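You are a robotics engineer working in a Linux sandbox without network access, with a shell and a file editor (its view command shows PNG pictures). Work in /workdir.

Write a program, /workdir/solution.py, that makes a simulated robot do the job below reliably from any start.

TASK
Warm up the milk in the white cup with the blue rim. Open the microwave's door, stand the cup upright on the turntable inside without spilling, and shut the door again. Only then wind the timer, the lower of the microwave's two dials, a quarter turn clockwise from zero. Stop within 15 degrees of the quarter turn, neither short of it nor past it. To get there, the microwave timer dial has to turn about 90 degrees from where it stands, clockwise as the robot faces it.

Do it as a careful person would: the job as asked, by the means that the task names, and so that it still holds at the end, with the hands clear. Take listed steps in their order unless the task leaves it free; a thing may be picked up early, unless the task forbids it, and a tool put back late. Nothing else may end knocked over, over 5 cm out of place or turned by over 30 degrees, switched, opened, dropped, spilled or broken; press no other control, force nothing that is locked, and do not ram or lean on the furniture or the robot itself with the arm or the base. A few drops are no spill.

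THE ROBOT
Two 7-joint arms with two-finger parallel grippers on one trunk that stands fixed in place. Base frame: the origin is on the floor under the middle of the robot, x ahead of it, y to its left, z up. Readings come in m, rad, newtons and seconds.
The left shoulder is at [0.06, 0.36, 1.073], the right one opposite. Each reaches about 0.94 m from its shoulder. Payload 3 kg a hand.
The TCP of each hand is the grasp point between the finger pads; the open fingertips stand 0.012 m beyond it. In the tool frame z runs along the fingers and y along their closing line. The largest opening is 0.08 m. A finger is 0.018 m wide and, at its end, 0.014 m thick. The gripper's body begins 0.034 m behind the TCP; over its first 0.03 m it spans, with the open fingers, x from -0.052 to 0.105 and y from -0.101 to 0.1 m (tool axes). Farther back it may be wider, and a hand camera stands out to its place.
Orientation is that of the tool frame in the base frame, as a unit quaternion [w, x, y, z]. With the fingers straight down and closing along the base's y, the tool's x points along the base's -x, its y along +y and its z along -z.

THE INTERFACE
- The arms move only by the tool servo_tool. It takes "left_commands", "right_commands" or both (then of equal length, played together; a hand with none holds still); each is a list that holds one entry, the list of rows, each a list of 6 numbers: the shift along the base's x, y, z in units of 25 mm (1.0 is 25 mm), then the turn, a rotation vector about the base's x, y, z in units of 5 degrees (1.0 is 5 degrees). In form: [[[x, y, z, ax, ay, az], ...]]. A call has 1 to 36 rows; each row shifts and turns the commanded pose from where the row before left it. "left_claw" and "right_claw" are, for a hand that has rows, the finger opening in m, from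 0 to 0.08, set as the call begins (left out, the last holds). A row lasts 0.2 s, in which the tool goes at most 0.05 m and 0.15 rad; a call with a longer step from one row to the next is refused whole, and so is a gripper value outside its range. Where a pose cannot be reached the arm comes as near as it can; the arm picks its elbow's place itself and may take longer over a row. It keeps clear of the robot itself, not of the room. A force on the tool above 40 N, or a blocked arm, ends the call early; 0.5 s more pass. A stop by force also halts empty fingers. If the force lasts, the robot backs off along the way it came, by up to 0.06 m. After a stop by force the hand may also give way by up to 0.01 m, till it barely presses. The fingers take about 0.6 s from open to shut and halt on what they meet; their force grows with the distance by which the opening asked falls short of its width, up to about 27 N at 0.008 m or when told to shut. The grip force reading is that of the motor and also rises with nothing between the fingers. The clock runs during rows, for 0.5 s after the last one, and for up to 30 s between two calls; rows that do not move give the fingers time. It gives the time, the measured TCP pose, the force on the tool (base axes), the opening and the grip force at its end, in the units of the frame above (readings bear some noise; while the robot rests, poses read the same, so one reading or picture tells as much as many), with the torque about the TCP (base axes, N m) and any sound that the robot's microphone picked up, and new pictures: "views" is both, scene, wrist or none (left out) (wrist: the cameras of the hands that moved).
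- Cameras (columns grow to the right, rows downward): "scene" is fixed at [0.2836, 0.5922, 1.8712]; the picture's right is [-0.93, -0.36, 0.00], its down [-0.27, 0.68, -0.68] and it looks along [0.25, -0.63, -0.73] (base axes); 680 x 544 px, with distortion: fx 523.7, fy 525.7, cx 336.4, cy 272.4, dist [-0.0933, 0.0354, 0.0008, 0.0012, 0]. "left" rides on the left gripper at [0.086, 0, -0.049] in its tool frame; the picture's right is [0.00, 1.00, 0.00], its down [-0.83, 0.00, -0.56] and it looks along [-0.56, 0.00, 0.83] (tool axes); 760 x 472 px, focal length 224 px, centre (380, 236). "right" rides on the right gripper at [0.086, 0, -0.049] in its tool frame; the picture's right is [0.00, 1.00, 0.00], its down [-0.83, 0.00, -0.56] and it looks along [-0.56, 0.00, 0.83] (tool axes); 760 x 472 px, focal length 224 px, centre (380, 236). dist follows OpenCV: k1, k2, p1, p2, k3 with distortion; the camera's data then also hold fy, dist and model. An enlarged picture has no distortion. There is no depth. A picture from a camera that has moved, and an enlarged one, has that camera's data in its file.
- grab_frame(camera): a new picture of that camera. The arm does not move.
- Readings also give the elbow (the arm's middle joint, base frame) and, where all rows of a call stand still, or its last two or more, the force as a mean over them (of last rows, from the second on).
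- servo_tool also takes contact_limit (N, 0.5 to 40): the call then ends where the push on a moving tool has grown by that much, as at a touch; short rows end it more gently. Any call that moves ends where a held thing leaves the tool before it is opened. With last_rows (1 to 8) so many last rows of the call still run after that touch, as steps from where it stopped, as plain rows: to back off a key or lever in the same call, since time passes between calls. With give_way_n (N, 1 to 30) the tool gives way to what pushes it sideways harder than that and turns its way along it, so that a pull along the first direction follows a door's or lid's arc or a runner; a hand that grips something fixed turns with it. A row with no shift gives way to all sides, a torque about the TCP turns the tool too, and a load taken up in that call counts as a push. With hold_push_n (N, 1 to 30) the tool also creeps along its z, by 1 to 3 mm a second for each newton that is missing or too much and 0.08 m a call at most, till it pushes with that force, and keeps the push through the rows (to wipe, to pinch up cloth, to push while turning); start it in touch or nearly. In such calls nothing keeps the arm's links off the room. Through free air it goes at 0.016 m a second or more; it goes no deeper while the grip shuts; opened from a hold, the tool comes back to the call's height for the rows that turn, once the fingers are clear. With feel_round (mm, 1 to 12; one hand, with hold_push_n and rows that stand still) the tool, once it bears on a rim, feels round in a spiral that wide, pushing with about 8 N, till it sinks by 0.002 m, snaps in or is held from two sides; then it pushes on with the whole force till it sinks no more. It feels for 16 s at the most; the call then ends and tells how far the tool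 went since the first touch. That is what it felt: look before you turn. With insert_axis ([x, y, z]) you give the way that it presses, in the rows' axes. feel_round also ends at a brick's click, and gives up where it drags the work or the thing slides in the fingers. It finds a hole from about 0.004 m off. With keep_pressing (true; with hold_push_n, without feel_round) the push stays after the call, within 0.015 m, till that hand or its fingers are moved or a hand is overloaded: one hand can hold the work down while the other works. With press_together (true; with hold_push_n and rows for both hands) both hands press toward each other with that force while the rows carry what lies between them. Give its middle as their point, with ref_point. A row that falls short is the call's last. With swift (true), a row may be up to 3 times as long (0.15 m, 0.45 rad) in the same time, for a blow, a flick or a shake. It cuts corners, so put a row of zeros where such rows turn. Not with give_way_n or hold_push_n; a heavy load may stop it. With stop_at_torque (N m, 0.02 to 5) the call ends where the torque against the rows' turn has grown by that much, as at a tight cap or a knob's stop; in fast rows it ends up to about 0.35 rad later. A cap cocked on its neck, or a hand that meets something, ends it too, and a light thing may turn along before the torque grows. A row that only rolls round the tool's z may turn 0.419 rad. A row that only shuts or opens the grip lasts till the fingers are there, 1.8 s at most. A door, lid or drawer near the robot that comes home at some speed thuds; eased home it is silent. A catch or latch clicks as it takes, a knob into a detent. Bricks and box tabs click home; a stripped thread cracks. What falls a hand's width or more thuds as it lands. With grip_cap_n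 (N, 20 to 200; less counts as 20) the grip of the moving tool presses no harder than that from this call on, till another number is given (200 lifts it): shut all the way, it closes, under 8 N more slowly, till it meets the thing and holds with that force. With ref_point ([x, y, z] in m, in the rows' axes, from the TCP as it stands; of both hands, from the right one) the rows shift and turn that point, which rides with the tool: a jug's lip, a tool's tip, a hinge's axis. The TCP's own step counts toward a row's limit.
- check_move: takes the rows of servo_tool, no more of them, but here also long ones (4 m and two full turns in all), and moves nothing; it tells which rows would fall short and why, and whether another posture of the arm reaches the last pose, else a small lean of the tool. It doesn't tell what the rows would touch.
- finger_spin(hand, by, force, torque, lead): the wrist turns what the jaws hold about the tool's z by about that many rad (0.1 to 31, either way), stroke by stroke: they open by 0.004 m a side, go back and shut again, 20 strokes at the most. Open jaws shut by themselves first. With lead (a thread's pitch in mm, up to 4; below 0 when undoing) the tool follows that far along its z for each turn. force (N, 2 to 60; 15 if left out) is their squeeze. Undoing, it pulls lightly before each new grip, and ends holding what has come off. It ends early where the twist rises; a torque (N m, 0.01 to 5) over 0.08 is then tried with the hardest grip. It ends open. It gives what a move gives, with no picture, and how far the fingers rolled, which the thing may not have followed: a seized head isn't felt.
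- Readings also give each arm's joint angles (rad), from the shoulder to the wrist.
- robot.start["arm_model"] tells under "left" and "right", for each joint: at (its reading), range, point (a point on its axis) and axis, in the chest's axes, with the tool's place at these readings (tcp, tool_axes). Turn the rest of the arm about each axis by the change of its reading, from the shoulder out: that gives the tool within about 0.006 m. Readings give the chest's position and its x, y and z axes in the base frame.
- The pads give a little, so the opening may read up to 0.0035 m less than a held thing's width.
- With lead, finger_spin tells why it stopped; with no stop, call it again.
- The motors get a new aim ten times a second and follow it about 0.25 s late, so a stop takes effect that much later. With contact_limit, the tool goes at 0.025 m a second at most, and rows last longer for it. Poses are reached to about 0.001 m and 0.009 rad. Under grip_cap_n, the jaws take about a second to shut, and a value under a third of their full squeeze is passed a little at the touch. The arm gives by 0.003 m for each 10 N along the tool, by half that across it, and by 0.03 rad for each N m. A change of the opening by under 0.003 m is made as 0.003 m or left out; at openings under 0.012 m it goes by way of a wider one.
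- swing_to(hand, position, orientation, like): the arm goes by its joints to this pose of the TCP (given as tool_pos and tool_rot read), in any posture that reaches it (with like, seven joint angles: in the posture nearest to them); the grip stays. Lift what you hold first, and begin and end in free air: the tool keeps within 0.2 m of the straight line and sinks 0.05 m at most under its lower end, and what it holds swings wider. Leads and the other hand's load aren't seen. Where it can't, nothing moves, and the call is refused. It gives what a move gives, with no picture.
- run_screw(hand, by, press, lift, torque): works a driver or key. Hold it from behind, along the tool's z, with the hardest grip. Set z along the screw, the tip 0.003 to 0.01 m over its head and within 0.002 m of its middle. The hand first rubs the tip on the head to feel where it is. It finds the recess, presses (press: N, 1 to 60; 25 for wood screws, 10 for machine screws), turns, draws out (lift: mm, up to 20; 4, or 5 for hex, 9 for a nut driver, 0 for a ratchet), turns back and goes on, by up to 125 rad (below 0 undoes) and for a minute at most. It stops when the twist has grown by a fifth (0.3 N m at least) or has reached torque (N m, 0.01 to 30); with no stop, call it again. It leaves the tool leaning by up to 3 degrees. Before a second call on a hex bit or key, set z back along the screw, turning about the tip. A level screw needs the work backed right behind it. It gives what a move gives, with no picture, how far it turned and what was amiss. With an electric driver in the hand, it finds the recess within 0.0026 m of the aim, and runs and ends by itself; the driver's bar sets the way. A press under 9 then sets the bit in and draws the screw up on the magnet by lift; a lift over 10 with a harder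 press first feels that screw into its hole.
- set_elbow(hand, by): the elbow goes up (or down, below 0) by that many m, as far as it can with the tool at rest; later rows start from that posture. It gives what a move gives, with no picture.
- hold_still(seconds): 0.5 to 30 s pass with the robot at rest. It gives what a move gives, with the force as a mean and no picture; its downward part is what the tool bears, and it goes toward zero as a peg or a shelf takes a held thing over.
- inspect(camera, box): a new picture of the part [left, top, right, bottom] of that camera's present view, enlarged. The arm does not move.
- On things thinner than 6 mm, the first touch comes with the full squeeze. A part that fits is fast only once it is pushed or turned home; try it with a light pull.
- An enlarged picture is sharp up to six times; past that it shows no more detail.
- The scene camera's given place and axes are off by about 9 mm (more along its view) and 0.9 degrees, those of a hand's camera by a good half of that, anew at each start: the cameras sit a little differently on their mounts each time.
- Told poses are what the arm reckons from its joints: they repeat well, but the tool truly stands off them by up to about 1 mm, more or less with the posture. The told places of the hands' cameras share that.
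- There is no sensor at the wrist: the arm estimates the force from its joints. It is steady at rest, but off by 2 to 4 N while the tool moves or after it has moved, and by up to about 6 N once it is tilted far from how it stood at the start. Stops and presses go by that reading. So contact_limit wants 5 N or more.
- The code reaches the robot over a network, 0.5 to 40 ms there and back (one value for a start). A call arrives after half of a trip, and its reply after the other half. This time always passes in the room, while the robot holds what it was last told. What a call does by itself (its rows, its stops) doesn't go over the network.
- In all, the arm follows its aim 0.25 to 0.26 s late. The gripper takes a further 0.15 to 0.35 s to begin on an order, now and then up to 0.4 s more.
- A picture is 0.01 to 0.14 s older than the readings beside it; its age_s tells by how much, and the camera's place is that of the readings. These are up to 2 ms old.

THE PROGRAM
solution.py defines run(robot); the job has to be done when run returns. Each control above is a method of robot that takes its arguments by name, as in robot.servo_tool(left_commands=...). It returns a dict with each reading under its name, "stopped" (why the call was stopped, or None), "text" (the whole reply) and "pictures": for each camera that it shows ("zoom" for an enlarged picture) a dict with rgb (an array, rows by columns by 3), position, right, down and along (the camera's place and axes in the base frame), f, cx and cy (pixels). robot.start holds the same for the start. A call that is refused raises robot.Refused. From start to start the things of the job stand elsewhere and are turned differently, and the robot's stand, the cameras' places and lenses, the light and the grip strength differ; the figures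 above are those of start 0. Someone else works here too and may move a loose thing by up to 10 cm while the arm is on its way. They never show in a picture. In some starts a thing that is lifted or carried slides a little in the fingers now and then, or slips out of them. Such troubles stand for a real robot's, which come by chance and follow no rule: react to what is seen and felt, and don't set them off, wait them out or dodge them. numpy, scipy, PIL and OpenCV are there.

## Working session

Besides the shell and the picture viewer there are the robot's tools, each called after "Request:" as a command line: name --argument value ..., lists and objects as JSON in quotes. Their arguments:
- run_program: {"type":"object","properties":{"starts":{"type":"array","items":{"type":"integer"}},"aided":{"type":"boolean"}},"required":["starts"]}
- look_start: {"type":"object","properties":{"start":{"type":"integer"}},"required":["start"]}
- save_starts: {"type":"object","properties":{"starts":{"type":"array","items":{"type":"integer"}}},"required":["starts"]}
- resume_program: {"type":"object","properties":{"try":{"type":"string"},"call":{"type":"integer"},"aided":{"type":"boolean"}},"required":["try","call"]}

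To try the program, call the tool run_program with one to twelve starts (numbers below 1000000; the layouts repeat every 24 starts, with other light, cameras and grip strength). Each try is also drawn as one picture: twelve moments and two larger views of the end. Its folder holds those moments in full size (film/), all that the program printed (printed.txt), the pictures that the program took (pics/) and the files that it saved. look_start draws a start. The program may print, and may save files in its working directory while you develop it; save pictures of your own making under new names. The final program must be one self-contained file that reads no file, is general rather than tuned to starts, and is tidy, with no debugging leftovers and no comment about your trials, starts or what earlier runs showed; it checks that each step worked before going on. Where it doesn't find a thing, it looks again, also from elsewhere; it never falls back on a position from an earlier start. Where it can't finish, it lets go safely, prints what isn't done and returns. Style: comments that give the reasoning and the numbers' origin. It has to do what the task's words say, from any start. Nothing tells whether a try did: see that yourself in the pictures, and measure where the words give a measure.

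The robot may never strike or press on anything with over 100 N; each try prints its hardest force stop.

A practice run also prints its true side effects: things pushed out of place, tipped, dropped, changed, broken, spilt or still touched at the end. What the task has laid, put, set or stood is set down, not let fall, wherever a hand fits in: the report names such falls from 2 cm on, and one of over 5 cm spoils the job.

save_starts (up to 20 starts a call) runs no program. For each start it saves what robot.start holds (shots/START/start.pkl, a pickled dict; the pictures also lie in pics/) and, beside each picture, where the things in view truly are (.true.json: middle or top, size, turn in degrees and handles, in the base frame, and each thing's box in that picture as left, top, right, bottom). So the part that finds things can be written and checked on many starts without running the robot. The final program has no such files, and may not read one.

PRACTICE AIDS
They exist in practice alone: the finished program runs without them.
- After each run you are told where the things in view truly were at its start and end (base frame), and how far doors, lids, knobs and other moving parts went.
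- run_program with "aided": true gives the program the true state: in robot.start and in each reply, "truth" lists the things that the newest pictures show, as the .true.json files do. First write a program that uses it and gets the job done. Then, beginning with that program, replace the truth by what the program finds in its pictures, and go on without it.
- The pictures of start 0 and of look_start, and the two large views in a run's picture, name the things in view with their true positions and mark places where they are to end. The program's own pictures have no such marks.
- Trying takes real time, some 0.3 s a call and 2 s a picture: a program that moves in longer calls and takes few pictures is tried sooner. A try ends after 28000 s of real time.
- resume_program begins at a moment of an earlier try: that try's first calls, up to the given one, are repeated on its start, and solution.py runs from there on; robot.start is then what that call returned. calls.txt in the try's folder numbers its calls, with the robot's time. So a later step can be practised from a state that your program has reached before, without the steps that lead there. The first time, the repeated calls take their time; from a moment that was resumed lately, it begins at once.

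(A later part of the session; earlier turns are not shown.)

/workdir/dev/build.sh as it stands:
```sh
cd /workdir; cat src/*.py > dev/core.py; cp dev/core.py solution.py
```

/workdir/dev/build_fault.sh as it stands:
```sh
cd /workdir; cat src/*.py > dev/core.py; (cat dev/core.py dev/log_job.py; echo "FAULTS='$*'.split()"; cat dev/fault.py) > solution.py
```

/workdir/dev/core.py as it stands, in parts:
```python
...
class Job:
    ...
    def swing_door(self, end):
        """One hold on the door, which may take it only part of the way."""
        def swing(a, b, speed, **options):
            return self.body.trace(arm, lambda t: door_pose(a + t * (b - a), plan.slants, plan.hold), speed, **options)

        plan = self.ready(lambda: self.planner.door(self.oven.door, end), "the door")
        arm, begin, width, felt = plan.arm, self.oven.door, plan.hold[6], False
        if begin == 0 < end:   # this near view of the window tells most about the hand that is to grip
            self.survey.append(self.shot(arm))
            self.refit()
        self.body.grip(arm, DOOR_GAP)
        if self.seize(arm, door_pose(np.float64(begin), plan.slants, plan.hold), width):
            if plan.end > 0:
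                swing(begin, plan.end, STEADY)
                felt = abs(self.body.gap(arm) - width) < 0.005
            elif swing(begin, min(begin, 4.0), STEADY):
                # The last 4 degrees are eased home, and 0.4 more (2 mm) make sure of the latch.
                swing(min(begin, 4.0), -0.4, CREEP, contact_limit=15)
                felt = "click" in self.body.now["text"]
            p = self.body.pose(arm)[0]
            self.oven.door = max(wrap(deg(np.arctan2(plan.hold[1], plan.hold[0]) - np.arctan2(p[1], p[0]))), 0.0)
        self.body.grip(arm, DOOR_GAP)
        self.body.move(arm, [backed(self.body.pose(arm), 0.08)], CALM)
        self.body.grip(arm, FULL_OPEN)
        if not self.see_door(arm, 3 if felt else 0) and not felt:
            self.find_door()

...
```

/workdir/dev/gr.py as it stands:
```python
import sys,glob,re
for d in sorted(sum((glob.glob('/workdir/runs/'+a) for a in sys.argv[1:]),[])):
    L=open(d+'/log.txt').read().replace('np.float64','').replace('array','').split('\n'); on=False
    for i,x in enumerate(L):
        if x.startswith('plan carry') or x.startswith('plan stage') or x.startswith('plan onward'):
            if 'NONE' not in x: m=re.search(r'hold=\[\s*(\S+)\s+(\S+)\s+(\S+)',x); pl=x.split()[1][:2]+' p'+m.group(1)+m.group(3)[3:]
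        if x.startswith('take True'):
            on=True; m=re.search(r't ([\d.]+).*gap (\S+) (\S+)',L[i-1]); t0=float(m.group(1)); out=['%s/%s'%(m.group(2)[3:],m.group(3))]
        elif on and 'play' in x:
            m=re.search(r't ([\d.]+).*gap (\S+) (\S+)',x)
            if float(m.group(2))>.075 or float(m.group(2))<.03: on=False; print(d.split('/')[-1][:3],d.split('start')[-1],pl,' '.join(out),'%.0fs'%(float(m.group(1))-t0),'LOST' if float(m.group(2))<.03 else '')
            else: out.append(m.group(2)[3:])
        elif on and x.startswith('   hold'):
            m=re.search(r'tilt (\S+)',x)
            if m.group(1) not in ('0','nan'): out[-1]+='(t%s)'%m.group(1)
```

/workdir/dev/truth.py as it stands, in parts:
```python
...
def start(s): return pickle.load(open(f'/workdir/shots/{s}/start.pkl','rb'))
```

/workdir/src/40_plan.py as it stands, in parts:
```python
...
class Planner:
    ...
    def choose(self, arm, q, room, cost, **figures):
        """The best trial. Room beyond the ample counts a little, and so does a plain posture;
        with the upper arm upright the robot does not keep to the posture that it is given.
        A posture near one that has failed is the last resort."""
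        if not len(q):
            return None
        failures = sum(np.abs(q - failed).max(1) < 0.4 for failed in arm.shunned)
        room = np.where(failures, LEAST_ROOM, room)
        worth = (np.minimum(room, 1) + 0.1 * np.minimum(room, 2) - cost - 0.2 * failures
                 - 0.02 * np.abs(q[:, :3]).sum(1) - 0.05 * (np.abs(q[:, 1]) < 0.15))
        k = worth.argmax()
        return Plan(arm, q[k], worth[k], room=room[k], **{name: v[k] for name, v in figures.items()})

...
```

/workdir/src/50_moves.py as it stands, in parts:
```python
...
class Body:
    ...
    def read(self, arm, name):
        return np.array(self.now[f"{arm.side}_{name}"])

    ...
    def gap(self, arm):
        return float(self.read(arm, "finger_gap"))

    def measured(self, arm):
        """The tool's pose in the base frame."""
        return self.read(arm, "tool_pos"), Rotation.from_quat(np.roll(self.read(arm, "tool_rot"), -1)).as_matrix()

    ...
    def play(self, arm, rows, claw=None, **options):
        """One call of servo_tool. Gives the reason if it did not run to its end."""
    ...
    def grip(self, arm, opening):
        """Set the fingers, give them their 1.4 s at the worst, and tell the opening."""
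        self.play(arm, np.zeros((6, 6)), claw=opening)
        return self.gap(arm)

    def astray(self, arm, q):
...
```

```bash
cd /workdir && sed 's/np.float64//g; s/array//g' runs/020_start0/log.txt | sed -n '163,200p' | cut -c1-210; for s in 1 15 16; do echo == $s; sed 's/np.float64//g; s/array//g' runs/020_start$s/log.txt | sed -n '/FAULT lostbar2/,$p' | grep "plan door\|door seen\|gap 0.01\|dial seen\|FAULT" | cut -c1-170; done
```

```text
   door seen 60.8 share 0.46 true 61.2
door now 60.76342058024722 t 267.6
plan door left room 1.36 hold=[ -0.037  -0.317   1.069   0.     55.    180.      0.012] slants=[0. 0.] end=0.0 cpu 0.5
      reach left  t 269.3 [ 0.047 -0.894  0.415  2.759  0.923  0.911 -1.143] astray 0.001 cpu 0.0
      play 6 t 271.5 left [-0.3173 -0.0822  1.1349] F [1.7, -0.9, 0.0] T [0.01, 0.35, 0.0] gap 0.0459 0.0  
      play 26 t 277.2 left [-0.2953 -0.1217  1.069 ] F [-0.7, -0.1, -1.5] T [-0.12, 0.1, 0.12] gap 0.0459 0.0  
      play 6 t 278.2 left [-0.2968 -0.1233  1.0689] F [1.3, 0.7, -0.5] T [-0.15, 0.22, -0.09] gap 0.012 26.9 STOP stopped in row 1 (left hand): the force on the tool passed its limit at 40 N (the readings are f
      play 21 t 282.9 left [-0.0606 -0.3139  1.0685] F [1.6, 1.4, 0.6] T [0.14, 0.16, 0.19] gap 0.0126 2.1  
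      play 9 t 285.2 left [-0.0368 -0.3173  1.0683] F [3.1, 0.9, -1.5] T [0.2, -0.07, 0.23] gap 0.0125 1.5  
      play 6 t 287.3 left [-0.0374 -0.3178  1.0693] F [0.8, -0.7, -1.8] T [0.13, 0.0, 0.18] gap 0.0454 0.1  ['heard: click']
      play 8 t 289.4 left [-0.0831 -0.3184  1.1344] F [3.5, -1.3, -1.1] T [0.13, 0.28, 0.11] gap 0.0454 0.1  
      play 6 t 291.6 left [-0.0831 -0.3184  1.1344] F [3.5, -1.1, -1.0] T [0.11, 0.27, 0.11] gap 0.0795 0.1  
   door seen -0.3 share 1.00 true -0.0
door now 0.0 t 291.6
plan dial left room 1.40 pitch=0.0 begin=-26.0 cpu 0.2
      reach left  t 300.4 [ 0.927  0.728  0.049  1.674 -2.072  1.19  -0.197] astray 0.002 cpu 0.7
      play 6 t 302.5 left [-0.0891 -0.4013  0.9567] F [4.3, -2.2, -2.3] T [-0.11, -0.13, 0.43] gap 0.0555 0.0  
   dial seen 0.0 contrast 2.76 true 0.0
      play 2 t 303.6 left [-0.0891 -0.4013  0.9564] F [4.0, -2.8, -0.8] T [-0.03, 0.03, 0.4] gap 0.0555 0.1  
      play 23 t 308.7 left [-0.0193 -0.4009  0.9566] F [2.2, -1.4, 0.5] T [-0.07, 0.17, 0.22] gap 0.0555 0.1  
      play 6 t 310.8 left [-0.0194 -0.4025  0.9575] F [3.2, -4.2, 0.1] T [-0.1, 0.21, 0.3] gap 0.0389 26.8  
!! FAULT dialslip
      play 6 t 312.7 left [-0.0191 -0.4014  0.9572] F [2.9, -2.0, -0.4] T [-0.08, 0.12, 0.26] gap 0.0558 0.1  
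      play 23 t 317.8 left [-0.0191 -0.401   0.9568] F [3.6, -1.2, -1.6] T [-0.1, -0.01, 0.2] gap 0.0558 0.1  
      play 6 t 319.5 left [-0.0191 -0.401   0.9568] F [3.6, -1.3, -1.6] T [-0.1, -0.01, 0.22] gap 0.0558 0.0  
      play 7 t 321.4 left [-0.0892 -0.4011  0.9577] F [5.6, -3.5, -1.1] T [-0.1, -0.05, 0.52] gap 0.0558 0.0  
   dial seen 0.0 contrast 7.92 true 0.0
      play 6 t 323.3 left [-0.0892 -0.401   0.9572] F [3.7, -0.1, -1.2] T [-0.08, -0.06, 0.17] gap 0.0558 0.0  
   dial seen 0.0 contrast 3.99 true 0.0
      play 6 t 325.1 left [-0.0892 -0.4009  0.9572] F [6.2, -0.7, -1.2] T [-0.08, -0.04, 0.15] gap 0.0558 0.1  
      play 23 t 330.3 left [-0.0193 -0.4005  0.9569] F [4.6, -1.2, -1.3] T [-0.1, -0.02, 0.21] gap 0.0558 0.0  
      play 6 t 332.4 left [-0.0191 -0.4023  0.9573] F [5.3, -6.8, -1.5] T [-0.07, 0.01, 0.25] gap 0.0389 26.9  
      play 23 t 337.5 left [-0.0191 -0.402   0.9573] F [5.5, -4.3, -0.7] T [-0.07, 0.05, 0.2] gap 0.0389 27.0  
      play 6 t 340.0 left [-0.0191 -0.402   0.9573] F [3.7, -0.6, -0.7] T [-0.08, 0.03, 0.19] gap 0.0558 0.0  
      play 7 t 341.9 left [-0.0894 -0.4014  0.9573] F [4.9, -1.9, -0.9] T [-0.04, 0.06, 0.36] gap 0.0558 0.0  
   dial seen 48.0 contrast 6.64 true 47.7
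      play 11 t 344.8 left [-0.0897 -0.4004  0.9565] F [4.2, -1.9, -2.5] T [0.0, -0.21, 0.25] gap 0.0558 0.0  
      play 23 t 349.9 left [-0.0187 -0.4003  0.9574] F [4.5, -1.0, -1.3] T [-0.1, -0.07, 0.14] gap 0.0558 0.1  
== 1
!! FAULT lostbar2
      play 15 t 399.7 right [-0.2946 -0.1212  1.0701] F [-2.4, 3.6, 0.5] T [-0.02, -0.08, 0.48] gap 0.0141 24.5  
   door seen 82.2 share 0.00 true 60.9
   door seen 60.8 share 1.00 true 60.9
plan door right room 1.67 hold=[-0.037 -0.317  1.07   0.    55.     0.     0.012] slants=[0. 0.] end=0.0 cpu 0.5
      play 6 t 425.2 right [-0.2951 -0.1228  1.0704] F [-3.1, -1.3, 0.5] T [-0.23, -0.07, 0.0] gap 0.0122 23.8  
      play 21 t 429.9 right [-0.0587 -0.313   1.0698] F [-2.9, -0.2, 0.4] T [-0.14, 0.01, 0.15] gap 0.0122 24.5  
      play 9 t 432.2 right [-0.0361 -0.3162  1.0699] F [-10.6, -2.6, -0.8] T [-0.42, -0.2, 0.06] gap 0.0122 24.0  ['heard: click']
   door seen 0.3 share 0.85 true 0.0
   dial seen 1.0 contrast 3.18 true 0.0
!! FAULT dialslip
   dial seen 0.0 contrast 5.19 true 0.0
   dial seen 1.0 contrast 4.22 true 0.0
   dial seen 47.0 contrast 6.85 true 47.3
   dial seen 92.0 contrast 9.41 true 92.0
== 15
!! FAULT lostbar2
   door seen 88.8 share 0.00 true 85.3
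   door seen 85.2 share 1.00 true 85.3
plan door right room 0.94 hold=[ -0.037  -0.317   1.074   0.     68.    180.      0.012] slants=[ 0. 20.] end=0.0 cpu 0.6
      play 6 t 332.4 right [-0.3201  0.0102  1.0736] F [-3.8, -4.0, 0.9] T [-0.13, -0.01, -0.53] gap 0.0153 30.0  
      play 30 t 338.9 right [-0.0584 -0.3137  1.0736] F [0.2, -2.4, -0.1] T [0.1, -0.29, -0.17] gap 0.0119 30.5  
      play 9 t 341.4 right [-0.0376 -0.3173  1.0737] F [-3.7, -4.7, 1.5] T [0.06, -0.38, -0.28] gap 0.0119 30.1 STOP stopped in row 9 (right hand): the force on the tool 
   door seen -0.1 share 1.00 true -0.0
   dial seen 0.0 contrast 5.21 true 0.0
!! FAULT dialslip
   dial seen 0.0 contrast 7.18 true 0.0
   dial seen 0.0 contrast 5.79 true 0.0
   dial seen 48.0 contrast 9.07 true 48.0
   dial seen 92.0 contrast 13.63 true 91.9
== 16
!! FAULT lostbar2
      play 15 t 228.7 left [-0.2958 -0.1213  1.0735] F [-3.8, -1.9, -0.8] T [-0.2, -0.25, 0.84] gap 0.014 28.9  
   door seen 60.8 share 0.88 true 60.8
plan door left room 1.62 hold=[ -0.037  -0.317   1.069   0.     55.    180.      0.012] slants=[0. 0.] end=0.0 cpu 0.6
      play 6 t 251.2 left [-0.296  -0.1235  1.0694] F [-2.6, -2.6, 0.6] T [-0.19, -0.08, 0.25] gap 0.0119 28.5  
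      play 21 t 256.0 left [-0.0594 -0.3143  1.0694] F [1.6, -3.2, 0.8] T [-0.02, 0.28, 0.37] gap 0.0119 29.0  
      play 9 t 258.3 left [-0.0382 -0.3173  1.0693] F [-11.1, -2.3, 0.4] T [0.08, -0.05, -0.01] gap 0.0119 29.5  ['heard: click']
   door seen 0.3 share 1.00 true -0.0
   dial seen 0.0 contrast 3.10 true 0.0
!! FAULT dialslip
   dial seen 0.0 contrast 14.07 true 0.1
   dial seen 1.0 contrast 4.88 true 0.1
   dial seen 48.0 contrast 9.16 true 47.8
   dial seen 91.0 contrast 10.72 true 91.3
```

```bash
cd /workdir && sed 's/np.float64//g; s/array//g' runs/020_start1/log.txt | grep -v "play\|refit\|cup seen" | cut -c1-200 | sed -n '10,34p'; grep -c "HOP FAILED" runs/01[2-9]_*/log.txt runs/02*/log.txt | grep -v ":0"
```

```text
      HOP FAILED 0.12 right [ 1.984 -0.08  -1.63   2.246  2.107  0.62  -0.244] [-0.071   0.0026  0.4057  2.2566  2.1192  0.6772 -0.1963] None
      HOP FAILED 0.049 right [ 0.639  0.002 -0.307  2.258  2.126  0.684 -0.204] [-0.071   0.0026  0.4057  2.2566  2.1192  0.6772 -0.1963] None
      HOP FAILED 0.048 right [ 0.635  0.003 -0.304  2.258  2.128  0.684 -0.206] [-0.071   0.0026  0.4057  2.2566  2.1192  0.6772 -0.1963] None
      reach right REACH FAILED t 100.1 [ 0.635  0.003 -0.304  2.258  2.128  0.684 -0.206] astray 0.048 cpu 0.1
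   TRAVEL FAILED
   view None [(30.0), (-10.0)]
      reach right  t 111.5 [ 1.082  0.082 -0.267  2.084 -1.662  0.75  -1.07 ] astray 0.003 cpu 0.0
   view right [(30.0), (-10.0), (-45.0)]
plan door right room 0.96 hold=[ -0.037  -0.317   1.069   0.     55.    180.      0.012] slants=[ 0. 20.] end=99.0 cpu 0.5
      reach right  t 118.8 [-0.346  0.628  0.911  1.487 -0.358  0.677 -0.246] astray 0.003 cpu 0.7
   door seen 98.2 share 0.79 true 98.9
door now 99.0 t 144.2
      reach right  t 149.2 [-0.377  0.363  0.878  1.651  1.342  0.473  1.37 ] astray 0.003 cpu 0.0
   view right [(15.0)]
      reach right  t 159.1 [ 0.829  0.403  0.079  1.403 -1.295  0.874 -1.583] astray 0.001 cpu 1.1
   view right [(15.0), (-45.0)]
found (([ 0.1111, -0.1537,  1.13  ]), (-140.0)) true (([ 0.1147, -0.1525,  1.1301]), -139, 0)
plan carry NONE
plan stage left room 1.02 hold=[20.     0.     0.062  0.004] yaw=10.0 end=-70.0 cpu 0.4
      reach right  t 167.0 [-1.15  -0.351 -0.044  2.    -0.005  1.7   -0.286] astray 0.006 cpu 0.0
      reach left  t 176.7 [ 0.056  0.681  0.922  1.204 -1.716  1.805 -1.398] astray 0.007 cpu 0.4
take True
   hold [60.1  7.1] share 1.00 true [61.7 10.3] tilt 0 foot [ 0.1166 -0.1514  1.1301] # 19
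   hold [60.   6.9] share 1.00 true [62.4  9.8] tilt 0 foot [ 0.1166 -0.1514  1.1351] # 20
   hold [60.2  7.1] share 1.00 true [61.4 10. ] tilt 0 foot [ 0.0911 -0.1515  1.1371] # 21
runs/012_start50/log.txt:4
runs/012_start52/log.txt:2
runs/012_start58/log.txt:16
runs/017_start73/log.txt:1
runs/018_start97/log.txt:1
runs/019_start1/log.txt:8
runs/020_start1/log.txt:5
```

```bash
cd /workdir && python - <<'E'
def sub(f,a,b):
    s=open(f).read(); assert s.count(a)==1,(f,a,s.count(a)); open(f,'w').write(s.replace(a,b))
sub('src/50_moves.py','''        """Set the fingers, give them their 1.4 s at the worst, and tell the opening."""
        self.play(arm, np.zeros((6, 6)), claw=opening)
        return self.gap(arm)
''','''        """Set the fingers, give them their 1.4 s at the worst, and tell the opening. If one finger
        meets a fixed thing first, the robot may halt them both; then they are set once more."""
        for _ in range(2):
            if not self.play(arm, np.zeros((6, 6)), claw=opening):
                break
            self.aims[arm] = self.measured(arm)
        return self.gap(arm)
''')
sub('src/40_plan.py','0.05 * (np.abs(q[:, 1]) < 0.15))','2 * np.maximum(0.15 - np.abs(q[:, 1]), 0))')
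E
sh dev/build_fault.sh sill && python -c "import solution"
```

```text
(no output)
```

Request:
run_program --starts '[16,87,97,2]' --aided true

```text
start 16: the program ran to its end; ended at 295 s after 169 calls; force stops 0; side effects: none; picture: runs/021_start16/film.png
truly, at the start (base frame, m): microwave door middle [0.749, 0.249, 1.001], turned to 0.0 degrees (shut 0.0, open 100.0); coffee cup middle [0.774, 0.392, 1.16], turned 125.0 degrees; microwave timer dial middle [0.892, 0.067, 0.957], turned to 0.0 degrees (shut 0.0, open 300.0); fennel drawer middle [0.808, 0.512, 1.34], slid to 0.0 (shut 0.0, open 0.117); pepper drawer middle [0.808, 0.512, 1.245], slid to 0.0 (shut 0.0, open 0.117); dinner plate middle [0.869, 0.472, 1.428], turned -137.0 degrees; dinner plate middle [0.868, 0.472, 1.437], turned -136.0 degrees; dinner plate middle [0.869, 0.472, 1.446], turned -136.0 degrees; dinner plate middle [0.869, 0.473, 1.455], turned -134.0 degrees; dinner plate middle [0.868, 0.472, 1.464], turned -134.0 degrees
truly, at the end (base frame, m): microwave door middle [0.749, 0.249, 1.001], turned to -0.0 degrees (shut 0.0, open 100.0); coffee cup middle [0.906, 0.291, 0.942], turned -176.0 degrees; microwave timer dial middle [0.892, 0.067, 0.957], turned to 89.9 degrees (shut 0.0, open 300.0); hand brush middle [0.424, 0.862, 0.924], turned -135.0 degrees
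truly, parts that move: microwave door turns from 0 (shut) to 100 (open) degrees: 0 at the start, 0 to 99.1 on the way, -0 at the end; microwave timer dial turns from 0 (shut) to 300 (open) degrees: 0 at the start, 0 to 92.6 on the way, 89.9 at the end; fennel drawer slides from 0 (shut) to 117 (open) mm: 0 at the start, 0 to 0 on the way, 0 at the end; pepper drawer slides from 0 (shut) to 117 (open) mm: 0 at the start, 0 to 0 on the way, 0 at the end; caraway drawer slides from 0 (shut) to 117 (open) mm: 0 at the start, 0 to 0 on the way, 0 at the end; ginger drawer slides from 0 (shut) to 117 (open) mm: 0 at the start, 0 to 0 on the way, 0 at the end; microwave power dial turns from 0 (shut) to 180 (open) degrees: 180 at the start, 180 to 180 on the way, 180 at the end; nutmeg drawer slides from 0 (shut) to 117 (open) mm: 0 at the start, 0 to 0 on the way, 0 at the end
The milk is in the microwave, the door is shut and the timer is wound.

start 87: the program ran to its end; ended at 354 s after 215 calls; force stops 0; side effects: none; picture: runs/021_start87/film.png
truly, at the start (base frame, m): microwave door middle [0.679, 0.249, 1.001], turned to 0.0 degrees (shut 0.0, open 100.0); coffee cup middle [0.803, 0.353, 1.16], turned 149.0 degrees; microwave timer dial middle [0.822, 0.067, 0.957], turned to 0.0 degrees (shut 0.0, open 300.0); fennel drawer middle [0.737, 0.512, 1.34], slid to 0.0 (shut 0.0, open 0.117); dinner plate middle [0.798, 0.472, 1.464], turned -134.0 degrees; dinner plate middle [0.797, 0.472, 1.437], turned -136.0 degrees; dinner plate middle [0.798, 0.473, 1.455], turned -134.0 degrees; dinner plate middle [0.798, 0.472, 1.446], turned -136.0 degrees; dinner plate middle [0.798, 0.472, 1.428], turned -137.0 degrees
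truly, at the end (base frame, m): microwave door middle [0.679, 0.249, 1.001], turned to -0.0 degrees (shut 0.0, open 100.0); microwave timer dial middle [0.822, 0.067, 0.957], turned to 90.0 degrees (shut 0.0, open 300.0); hand brush middle [0.353, 0.862, 0.924], turned -135.0 degrees; poker middle [0.287, 0.947, 0.893], turned -132.0 degrees
truly, parts that move: microwave door turns from 0 (shut) to 100 (open) degrees: 0 at the start, 0 to 98.9 on the way, -0 at the end; microwave timer dial turns from 0 (shut) to 300 (open) degrees: 0 at the start, 0 to 92.7 on the way, 90 at the end; fennel drawer slides from 0 (shut) to 117 (open) mm: 0 at the start, 0 to 0 on the way, 0 at the end; pepper drawer slides from 0 (shut) to 117 (open) mm: 0 at the start, 0 to 0 on the way, 0 at the end; caraway drawer slides from 0 (shut) to 117 (open) mm: 0 at the start, 0 to 0 on the way, 0 at the end; ginger drawer slides from 0 (shut) to 117 (open) mm: 0 at the start, 0 to 0 on the way, 0 at the end; nutmeg drawer slides from 0 (shut) to 117 (open) mm: 0 at the start, 0 to 0 on the way, 0 at the end; paprika drawer slides from 0 (shut) to 117 (open) mm: 0 at the start, 0 to 0 on the way, 0 at the end
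The milk is in the microwave, the door is shut and the timer is wound.

start 97: the program ran to its end; ended at 355 s after 233 calls; force stops 0; side effects: none; picture: runs/021_start97/film.png
truly, at the start (base frame, m): microwave door middle [0.749, 0.108, 1.001], turned to 0.0 degrees (shut 0.0, open 100.0); coffee cup middle [0.806, 0.176, 1.16], turned -94.0 degrees; microwave timer dial middle [0.892, -0.074, 0.957], turned to 0.0 degrees (shut 0.0, open 300.0)
truly, at the end (base frame, m): microwave door middle [0.749, 0.108, 1.001], turned to -0.0 degrees (shut 0.0, open 100.0); coffee cup middle [0.872, 0.154, 0.942], turned 37.0 degrees; microwave timer dial middle [0.892, -0.074, 0.957], turned to 89.4 degrees (shut 0.0, open 300.0); hand brush middle [0.424, 0.721, 0.924], turned -135.0 degrees; lighter trigger middle [0.26, 0.91, 0.91], slid to -0.0 (shut 0.0, open 0.005); stick lighter middle [0.232, 0.882, 0.895], turned -135.0 degrees; poker middle [0.358, 0.806, 0.893], turned -132.0 degrees; kindling stick middle [0.148, 0.982, 0.893], turned -138.0 degrees; kindling stick middle [0.115, 1.012, 0.893], turned -137.0 degrees
truly, parts that move: microwave door turns from 0 (shut) to 100 (open) degrees: 0 at the start, 0 to 98.9 on the way, -0 at the end; microwave timer dial turns from 0 (shut) to 300 (open) degrees: 0 at the start, 0 to 92.4 on the way, 89.4 at the end; fennel drawer slides from 0 (shut) to 117 (open) mm: 0 at the start, 0 to 0 on the way, 0 at the end; pepper drawer slides from 0 (shut) to 117 (open) mm: 0 at the start, 0 to 0 on the way, 0 at the end; ginger drawer slides from 0 (shut) to 117 (open) mm: 0 at the start, 0 to 0 on the way, 0 at the end; caraway drawer slides from 0 (shut) to 117 (open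) mm: 0 at the start, 0 to 0 on the way, 0 at the end; microwave power dial turns from 0 (shut) to 180 (open) degrees: 180 at the start, 180 to 180 on the way, 180 at the end; nutmeg drawer slides from 0 (shut) to 117 (open) mm: 0 at the start, 0 to 0 on the way, 0 at the end
The milk is in the microwave, the door is shut and the timer is wound.

start 2: the program ran to its end; ended at 264 s after 159 calls; force stops 0; side effects: none; picture: runs/021_start2/film.png
truly, at the start (base frame, m): microwave door middle [0.706, 0.246, 1.001], turned to 0.0 degrees (shut 0.0, open 100.0); coffee cup middle [0.819, 0.069, 1.16], turned 81.0 degrees; microwave timer dial middle [0.678, 0.016, 0.957], turned to 0.0 degrees (shut 0.0, open 300.0); microwave power dial middle [0.678, 0.016, 1.054], turned to 180.0 degrees (shut 0.0, open 180.0)
truly, at the end (base frame, m): microwave door middle [0.706, 0.246, 1.001], turned to -0.0 degrees (shut 0.0, open 100.0); coffee cup middle [0.825, 0.185, 0.942], turned 162.0 degrees; microwave timer dial middle [0.678, 0.016, 0.957], turned to 88.9 degrees (shut 0.0, open 300.0)
truly, parts that move: microwave door turns from 0 (shut) to 100 (open) degrees: 0 at the start, 0 to 99.2 on the way, -0 at the end; microwave timer dial turns from 0 (shut) to 300 (open) degrees: 0 at the start, 0 to 92.2 on the way, 88.9 at the end; microwave power dial turns from 0 (shut) to 180 (open) degrees: 180 at the start, 180 to 180 on the way, 180 at the end; mace drawer slides from 0 (shut) to 117 (open) mm: 0 at the start, 0 to 0 on the way, 0 at the end; bay drawer slides from 0 (shut) to 117 (open) mm: 0 at the start, 0 to 0 on the way, 0 at the end; vanilla drawer slides from 0 (shut) to 117 (open) mm: 0 at the start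, 0 to 0 on the way, 0 at the end; juniper drawer slides from 0 (shut) to 117 (open) mm: 0 at the start, 0 to 0 on the way, 0 at the end; lovage drawer slides from 0 (shut) to 117 (open) mm: 0 at the start, 0 to 0 on the way, 0 at the end
The milk is in the microwave, the door is shut and the timer is wound.
```

```bash
cd /workdir
for s in 16 87 97 2; do echo == $s; sed 's/np.float64//g; s/array//g' runs/021_start$s/log.txt | sed -n '/FAULT sill/,$p' | grep "^found\|^plan [oc]\|move_cup\|FAILED\|NOT" | cut -c1-170; done; python dev/gr.py '02[01]_*'
```

```text
== 16
move_cup False t 164.0
found (([ 0.0524, -0.1975,  0.912 ]), (62.0)) true (([ 0.0507, -0.1996,  0.9125]), 63, 0)
plan onward left room 0.90 hold=[18.     0.     0.046  0.006] yaw=15.0 spot=[ 0.096 -0.186  0.912] cpu 0.4
move_cup True t 195.0
== 87
move_cup False t 195.2
found (([ 0.0596, -0.18  ,  0.912 ]), (66.0)) true (([ 0.0611, -0.1813,  0.9125]), 67, 0)
plan onward left room 0.98 hold=[26.     0.     0.043  0.008] yaw=7.5 spot=[ 0.124 -0.172  0.912] cpu 0.3
move_cup True t 233.6
== 97
move_cup False t 218.8
found (([ 0.059 , -0.1737,  0.912 ]), (-52.0)) true (([ 0.0601, -0.1717,  0.9127]), -53, 0)
plan onward right room 0.99 hold=[18.     0.     0.046  0.006] yaw=7.5 spot=[ 0.104 -0.168  0.912] cpu 0.2
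move_cup True t 264.4
== 2
move_cup False t 137.7
found (([ 0.0596, -0.18  ,  0.912 ]), (78.0)) true (([ 0.0586, -0.1813,  0.9125]), 79, 0)
plan onward left room 0.99 hold=[18.     0.     0.046  0.006] yaw=22.5 spot=[ 0.12  -0.155  0.912] cpu 0.3
move_cup True t 174.1
020 0 st p45.53 669/26.5 669 669 669 669 669 17s 
020 0 ca p12.5 669/27.0 669 669 669 669 669 669 20s 
020 0 ca p12.5 666/27.1 666 666 666 666 666 666 666 23s 
020 1 st p20.62 642/24.2 642 642 642 642 17s 
020 1 st p45.53 661/24.0 661 661 661 661 15s 
020 1 ca p18.46 669/24.2 669 669 669 669 669 669 20s 
020 1 ca p18.46 669/23.9 669 669 669 669 669 669 669 21s 
020 15 st p5.65 651/30.0 651 651 651 651 13s 
020 15 ca p26.43 661/30.4 661 661 661 661 661 661 20s 
020 15 ca p26.43 656/30.4 663 3s 
020 15 ca p26.43 656/29.8 656 656 656 649(t1) 649(t1) 649(t1) 649 20s 
020 16 ca p26.43 651/29.1 651 651 651 651 651 651 22s 
020 16 ca p26.43 661/29.0 661 661 661 661 661 661 661 21s 
021 16 ca p26.43 651/28.8 651 651 651 651 651 19s 
021 16 on p18.46 665/29.2 665 665 665 10s 
021 2 ca p18.46 666/31.5 666 666 666 666 666 20s 
021 2 on p18.46 668/32.0 668 668 668 11s 
021 87 st p5.65 644/37.7 644(t1) 644(t1) 644(t1) 644 13s 
021 87 ca p26.43 659/37.3 659 659 659 659 659 17s 
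021 87 on p26.43 659/37.9 659 65(t1) 65 10s 
021 97 st p45.53 653/28.7 653 653 653 653 10s 
021 97 st p5.65 675/29.0 675 675 675 675 14s 
021 97 ca p26.43 651/29.3 651 651 651 649 649 18s 
021 97 on p18.46 663/29.4 663 663 663 10s 
```

```bash
cd /workdir && sh dev/build.sh && awk 'length>116 {print FILENAME":"FNR": "length": "$0}' src/*.py; python - <<'E'
import ast,re
src=open('/workdir/solution.py').read(); t=ast.parse(src)
names=set()
for n in ast.walk(t):
    if isinstance(n,(ast.FunctionDef,ast.ClassDef)): names.add(n.name)
    if isinstance(n,ast.Name) and isinstance(n.ctx,ast.Store): names.add(n.id)
    if isinstance(n,ast.Attribute) and isinstance(n.ctx,ast.Store): names.add(n.attr)
    if isinstance(n,ast.arg): names.add(n.arg)
print([n for n in names if len(re.findall(r'\b'+n+r'\b',src))<2])
print([m.start() for m in re.finditer(r'\n\n\n\n',src)], [src[m.start()-30:m.start()+10] for m in re.finditer(r'[^\n-]\n\n?# -----',src) if not src[:m.start()].rsplit('\n',1)[1].startswith('#')])
E
grep -n -i "trial\|start\b\|runs\b\|earlier\|debug" solution.py
```

```text
src/40_plan.py:202: 134:                 plan = best([plan, self.choose(arm, q, left, cost[i], number=i, **{n: np.asarray(v)[i] for n, v in figures.items()})])
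src/40_plan.py:306: 117:             g = grid(range(len(CARRY_HOLDS)), offs, (-30, 0, 30), np.arange(-30, 31, 10), (-20, 0, 20), (-0.04, 0.0))
src/40_plan.py:312: 127:             path = through([cup_pose(*stop, hold) for stop in cavity_way(gate, gate_yaw, spot, yaw, hold)[::-1]], [2, 2, 4, 6])
src/40_plan.py:351: 129:             way = roof_way(foot, yaws[j], gate[i], gate_yaw[i]) + cavity_way(gate[i], gate_yaw[i], spot[i], spot_yaw[i], hold[i])
src/40_plan.py:357: 119:             left[k] = np.minimum(left[k], self.hand_room(tuple(a[4:18:2, k] for a in back), self.oven.door, FULL_OPEN))
src/40_plan.py:405: 123:         room = np.minimum(self.grasp_room(foot, heading, yaw, hold), self.hand_room(path, self.oven.door, FULL_OPEN) * 1.2)
src/40_plan.py:406: 125:         plan = self.search(path, self.oven.door, room * (off < ON_PLATE - 0.005), 5 * off, 10, hold=hold, yaw=yaw, spot=spot)
src/60_sight.py:43: 124:         values = [cv2.remap(image, part, None, cv2.INTER_LINEAR) for part in np.split(flat, range(30000, len(flat), 30000))]
src/60_sight.py:163: 120:         trial.door = least_squares(lambda v: np.r_[tame(errors(v), 200 * reach), 0.01 * (v - begin)], [trial.door]).x[0]
src/62_cup.py:15: 118:     return cv2.morphologyEx(blue, cv2.MORPH_TOPHAT, cv2.getStructuringElement(cv2.MORPH_ELLIPSE, (2 * size + 1,) * 2))
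src/62_cup.py:50: 118:     good = (ridge.max(1) > 0.4 * RIM_BLUE) & (seen[np.arange(40), k + 24] > 0.99) & (k > 0) & (k < ridge.shape[1] - 1)
src/62_cup.py:73: 119:     v, share = fit_rim(shot, lambda v: (oven.to_base(foot + np.r_[v, 0]), oven.axes), np.full(2, 0.01), (0.005, 0.002))
src/62_cup.py:100: 128:         hidden = ((np.linalg.norm(sight[..., :2], axis=-1) < CUP_RADIUS + 0.001) & (sight[..., 2] < CUP_HEIGHT + 0.001)).any(-1)
src/62_cup.py:101: 123:         pixels, beside, ahead = (shot.project(oven.to_base(foot + p)) for p in (edge, edge + 0.001 * across, edge + along))
src/62_cup.py:107: 117:                 cross, run = gx * tangent[..., 1] - gy * tangent[..., 0], gx * tangent[..., 0] + gy * tangent[..., 1]
src/62_cup.py:131: 123:     fits = [(begin, *fit_rim(shot, lambda v: place(v, begin), np.array([0.5, 0.006, 0.006, 0.003]), (0.004, 0.002, 0.002)))
src/70_job.py:53: 125:         plan = best(self.planner.look(arm, self.body.joints(arm), target, np.c_[views, cost + folding[arm]]) for arm in arms)
src/70_job.py:129: 119:             return self.body.trace(arm, lambda t: door_pose(a + t * (b - a), plan.slants, plan.hold), speed, **options)
[]
[56843] []
217:# From each joint to the next with all readings zero, as robot.start["arm_model"] gives it.
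245:    def __init__(self, side, start):
246:        model = start["arm_model"][side]
249:        self.shoulder = np.add(start["chest position"], model["point"][0])
442:    def __init__(self, start):
443:        self.arms = [Arm(side, start) for side in HANDS]
491:    def trials(self, arm, path, door, room, each):
501:        """The best trial. Room beyond the ample counts a little, and so does a plain posture;
518:                i, q, _, left = self.trials(arm, path, door, room, each)
631:            i, _, q, left = self.trials(arm, path, self.oven.door, room, 5)
767:        self.robot, self.planner, self.now = robot, planner, robot.start
1047:        trial.door = v[0]
1048:        return edge_errors(shot, trial, edges)
1052:    trial = Oven(*oven.origin, oven.yaw)
1053:    trial.door = begin = np.median(angles[score > score.max() - 0.03])
1055:        edges = find_edges(shot, trial, reach)
1056:        trial.door = least_squares(lambda v: np.r_[tame(errors(v), 200 * reach), 0.01 * (v - begin)], [trial.door]).x[0]
1057:    return trial.door, (np.abs(errors([trial.door])) < 2).sum() / 80
1220:# The timer runs back by 0.3 degrees a second, so it loses about 2 degrees between two holds and
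1228:        self.planner = Planner(robot.start)
1255:    def view(self, arms, target, views, earlier):
1257:        be from the earlier yaws, to which the new one is added. Gives the arm, if it got there."""
1258:        apart = np.abs(views[:, 1:2] - earlier).min(1, initial=45)
1264:        earlier.append(plan.view[1])
```

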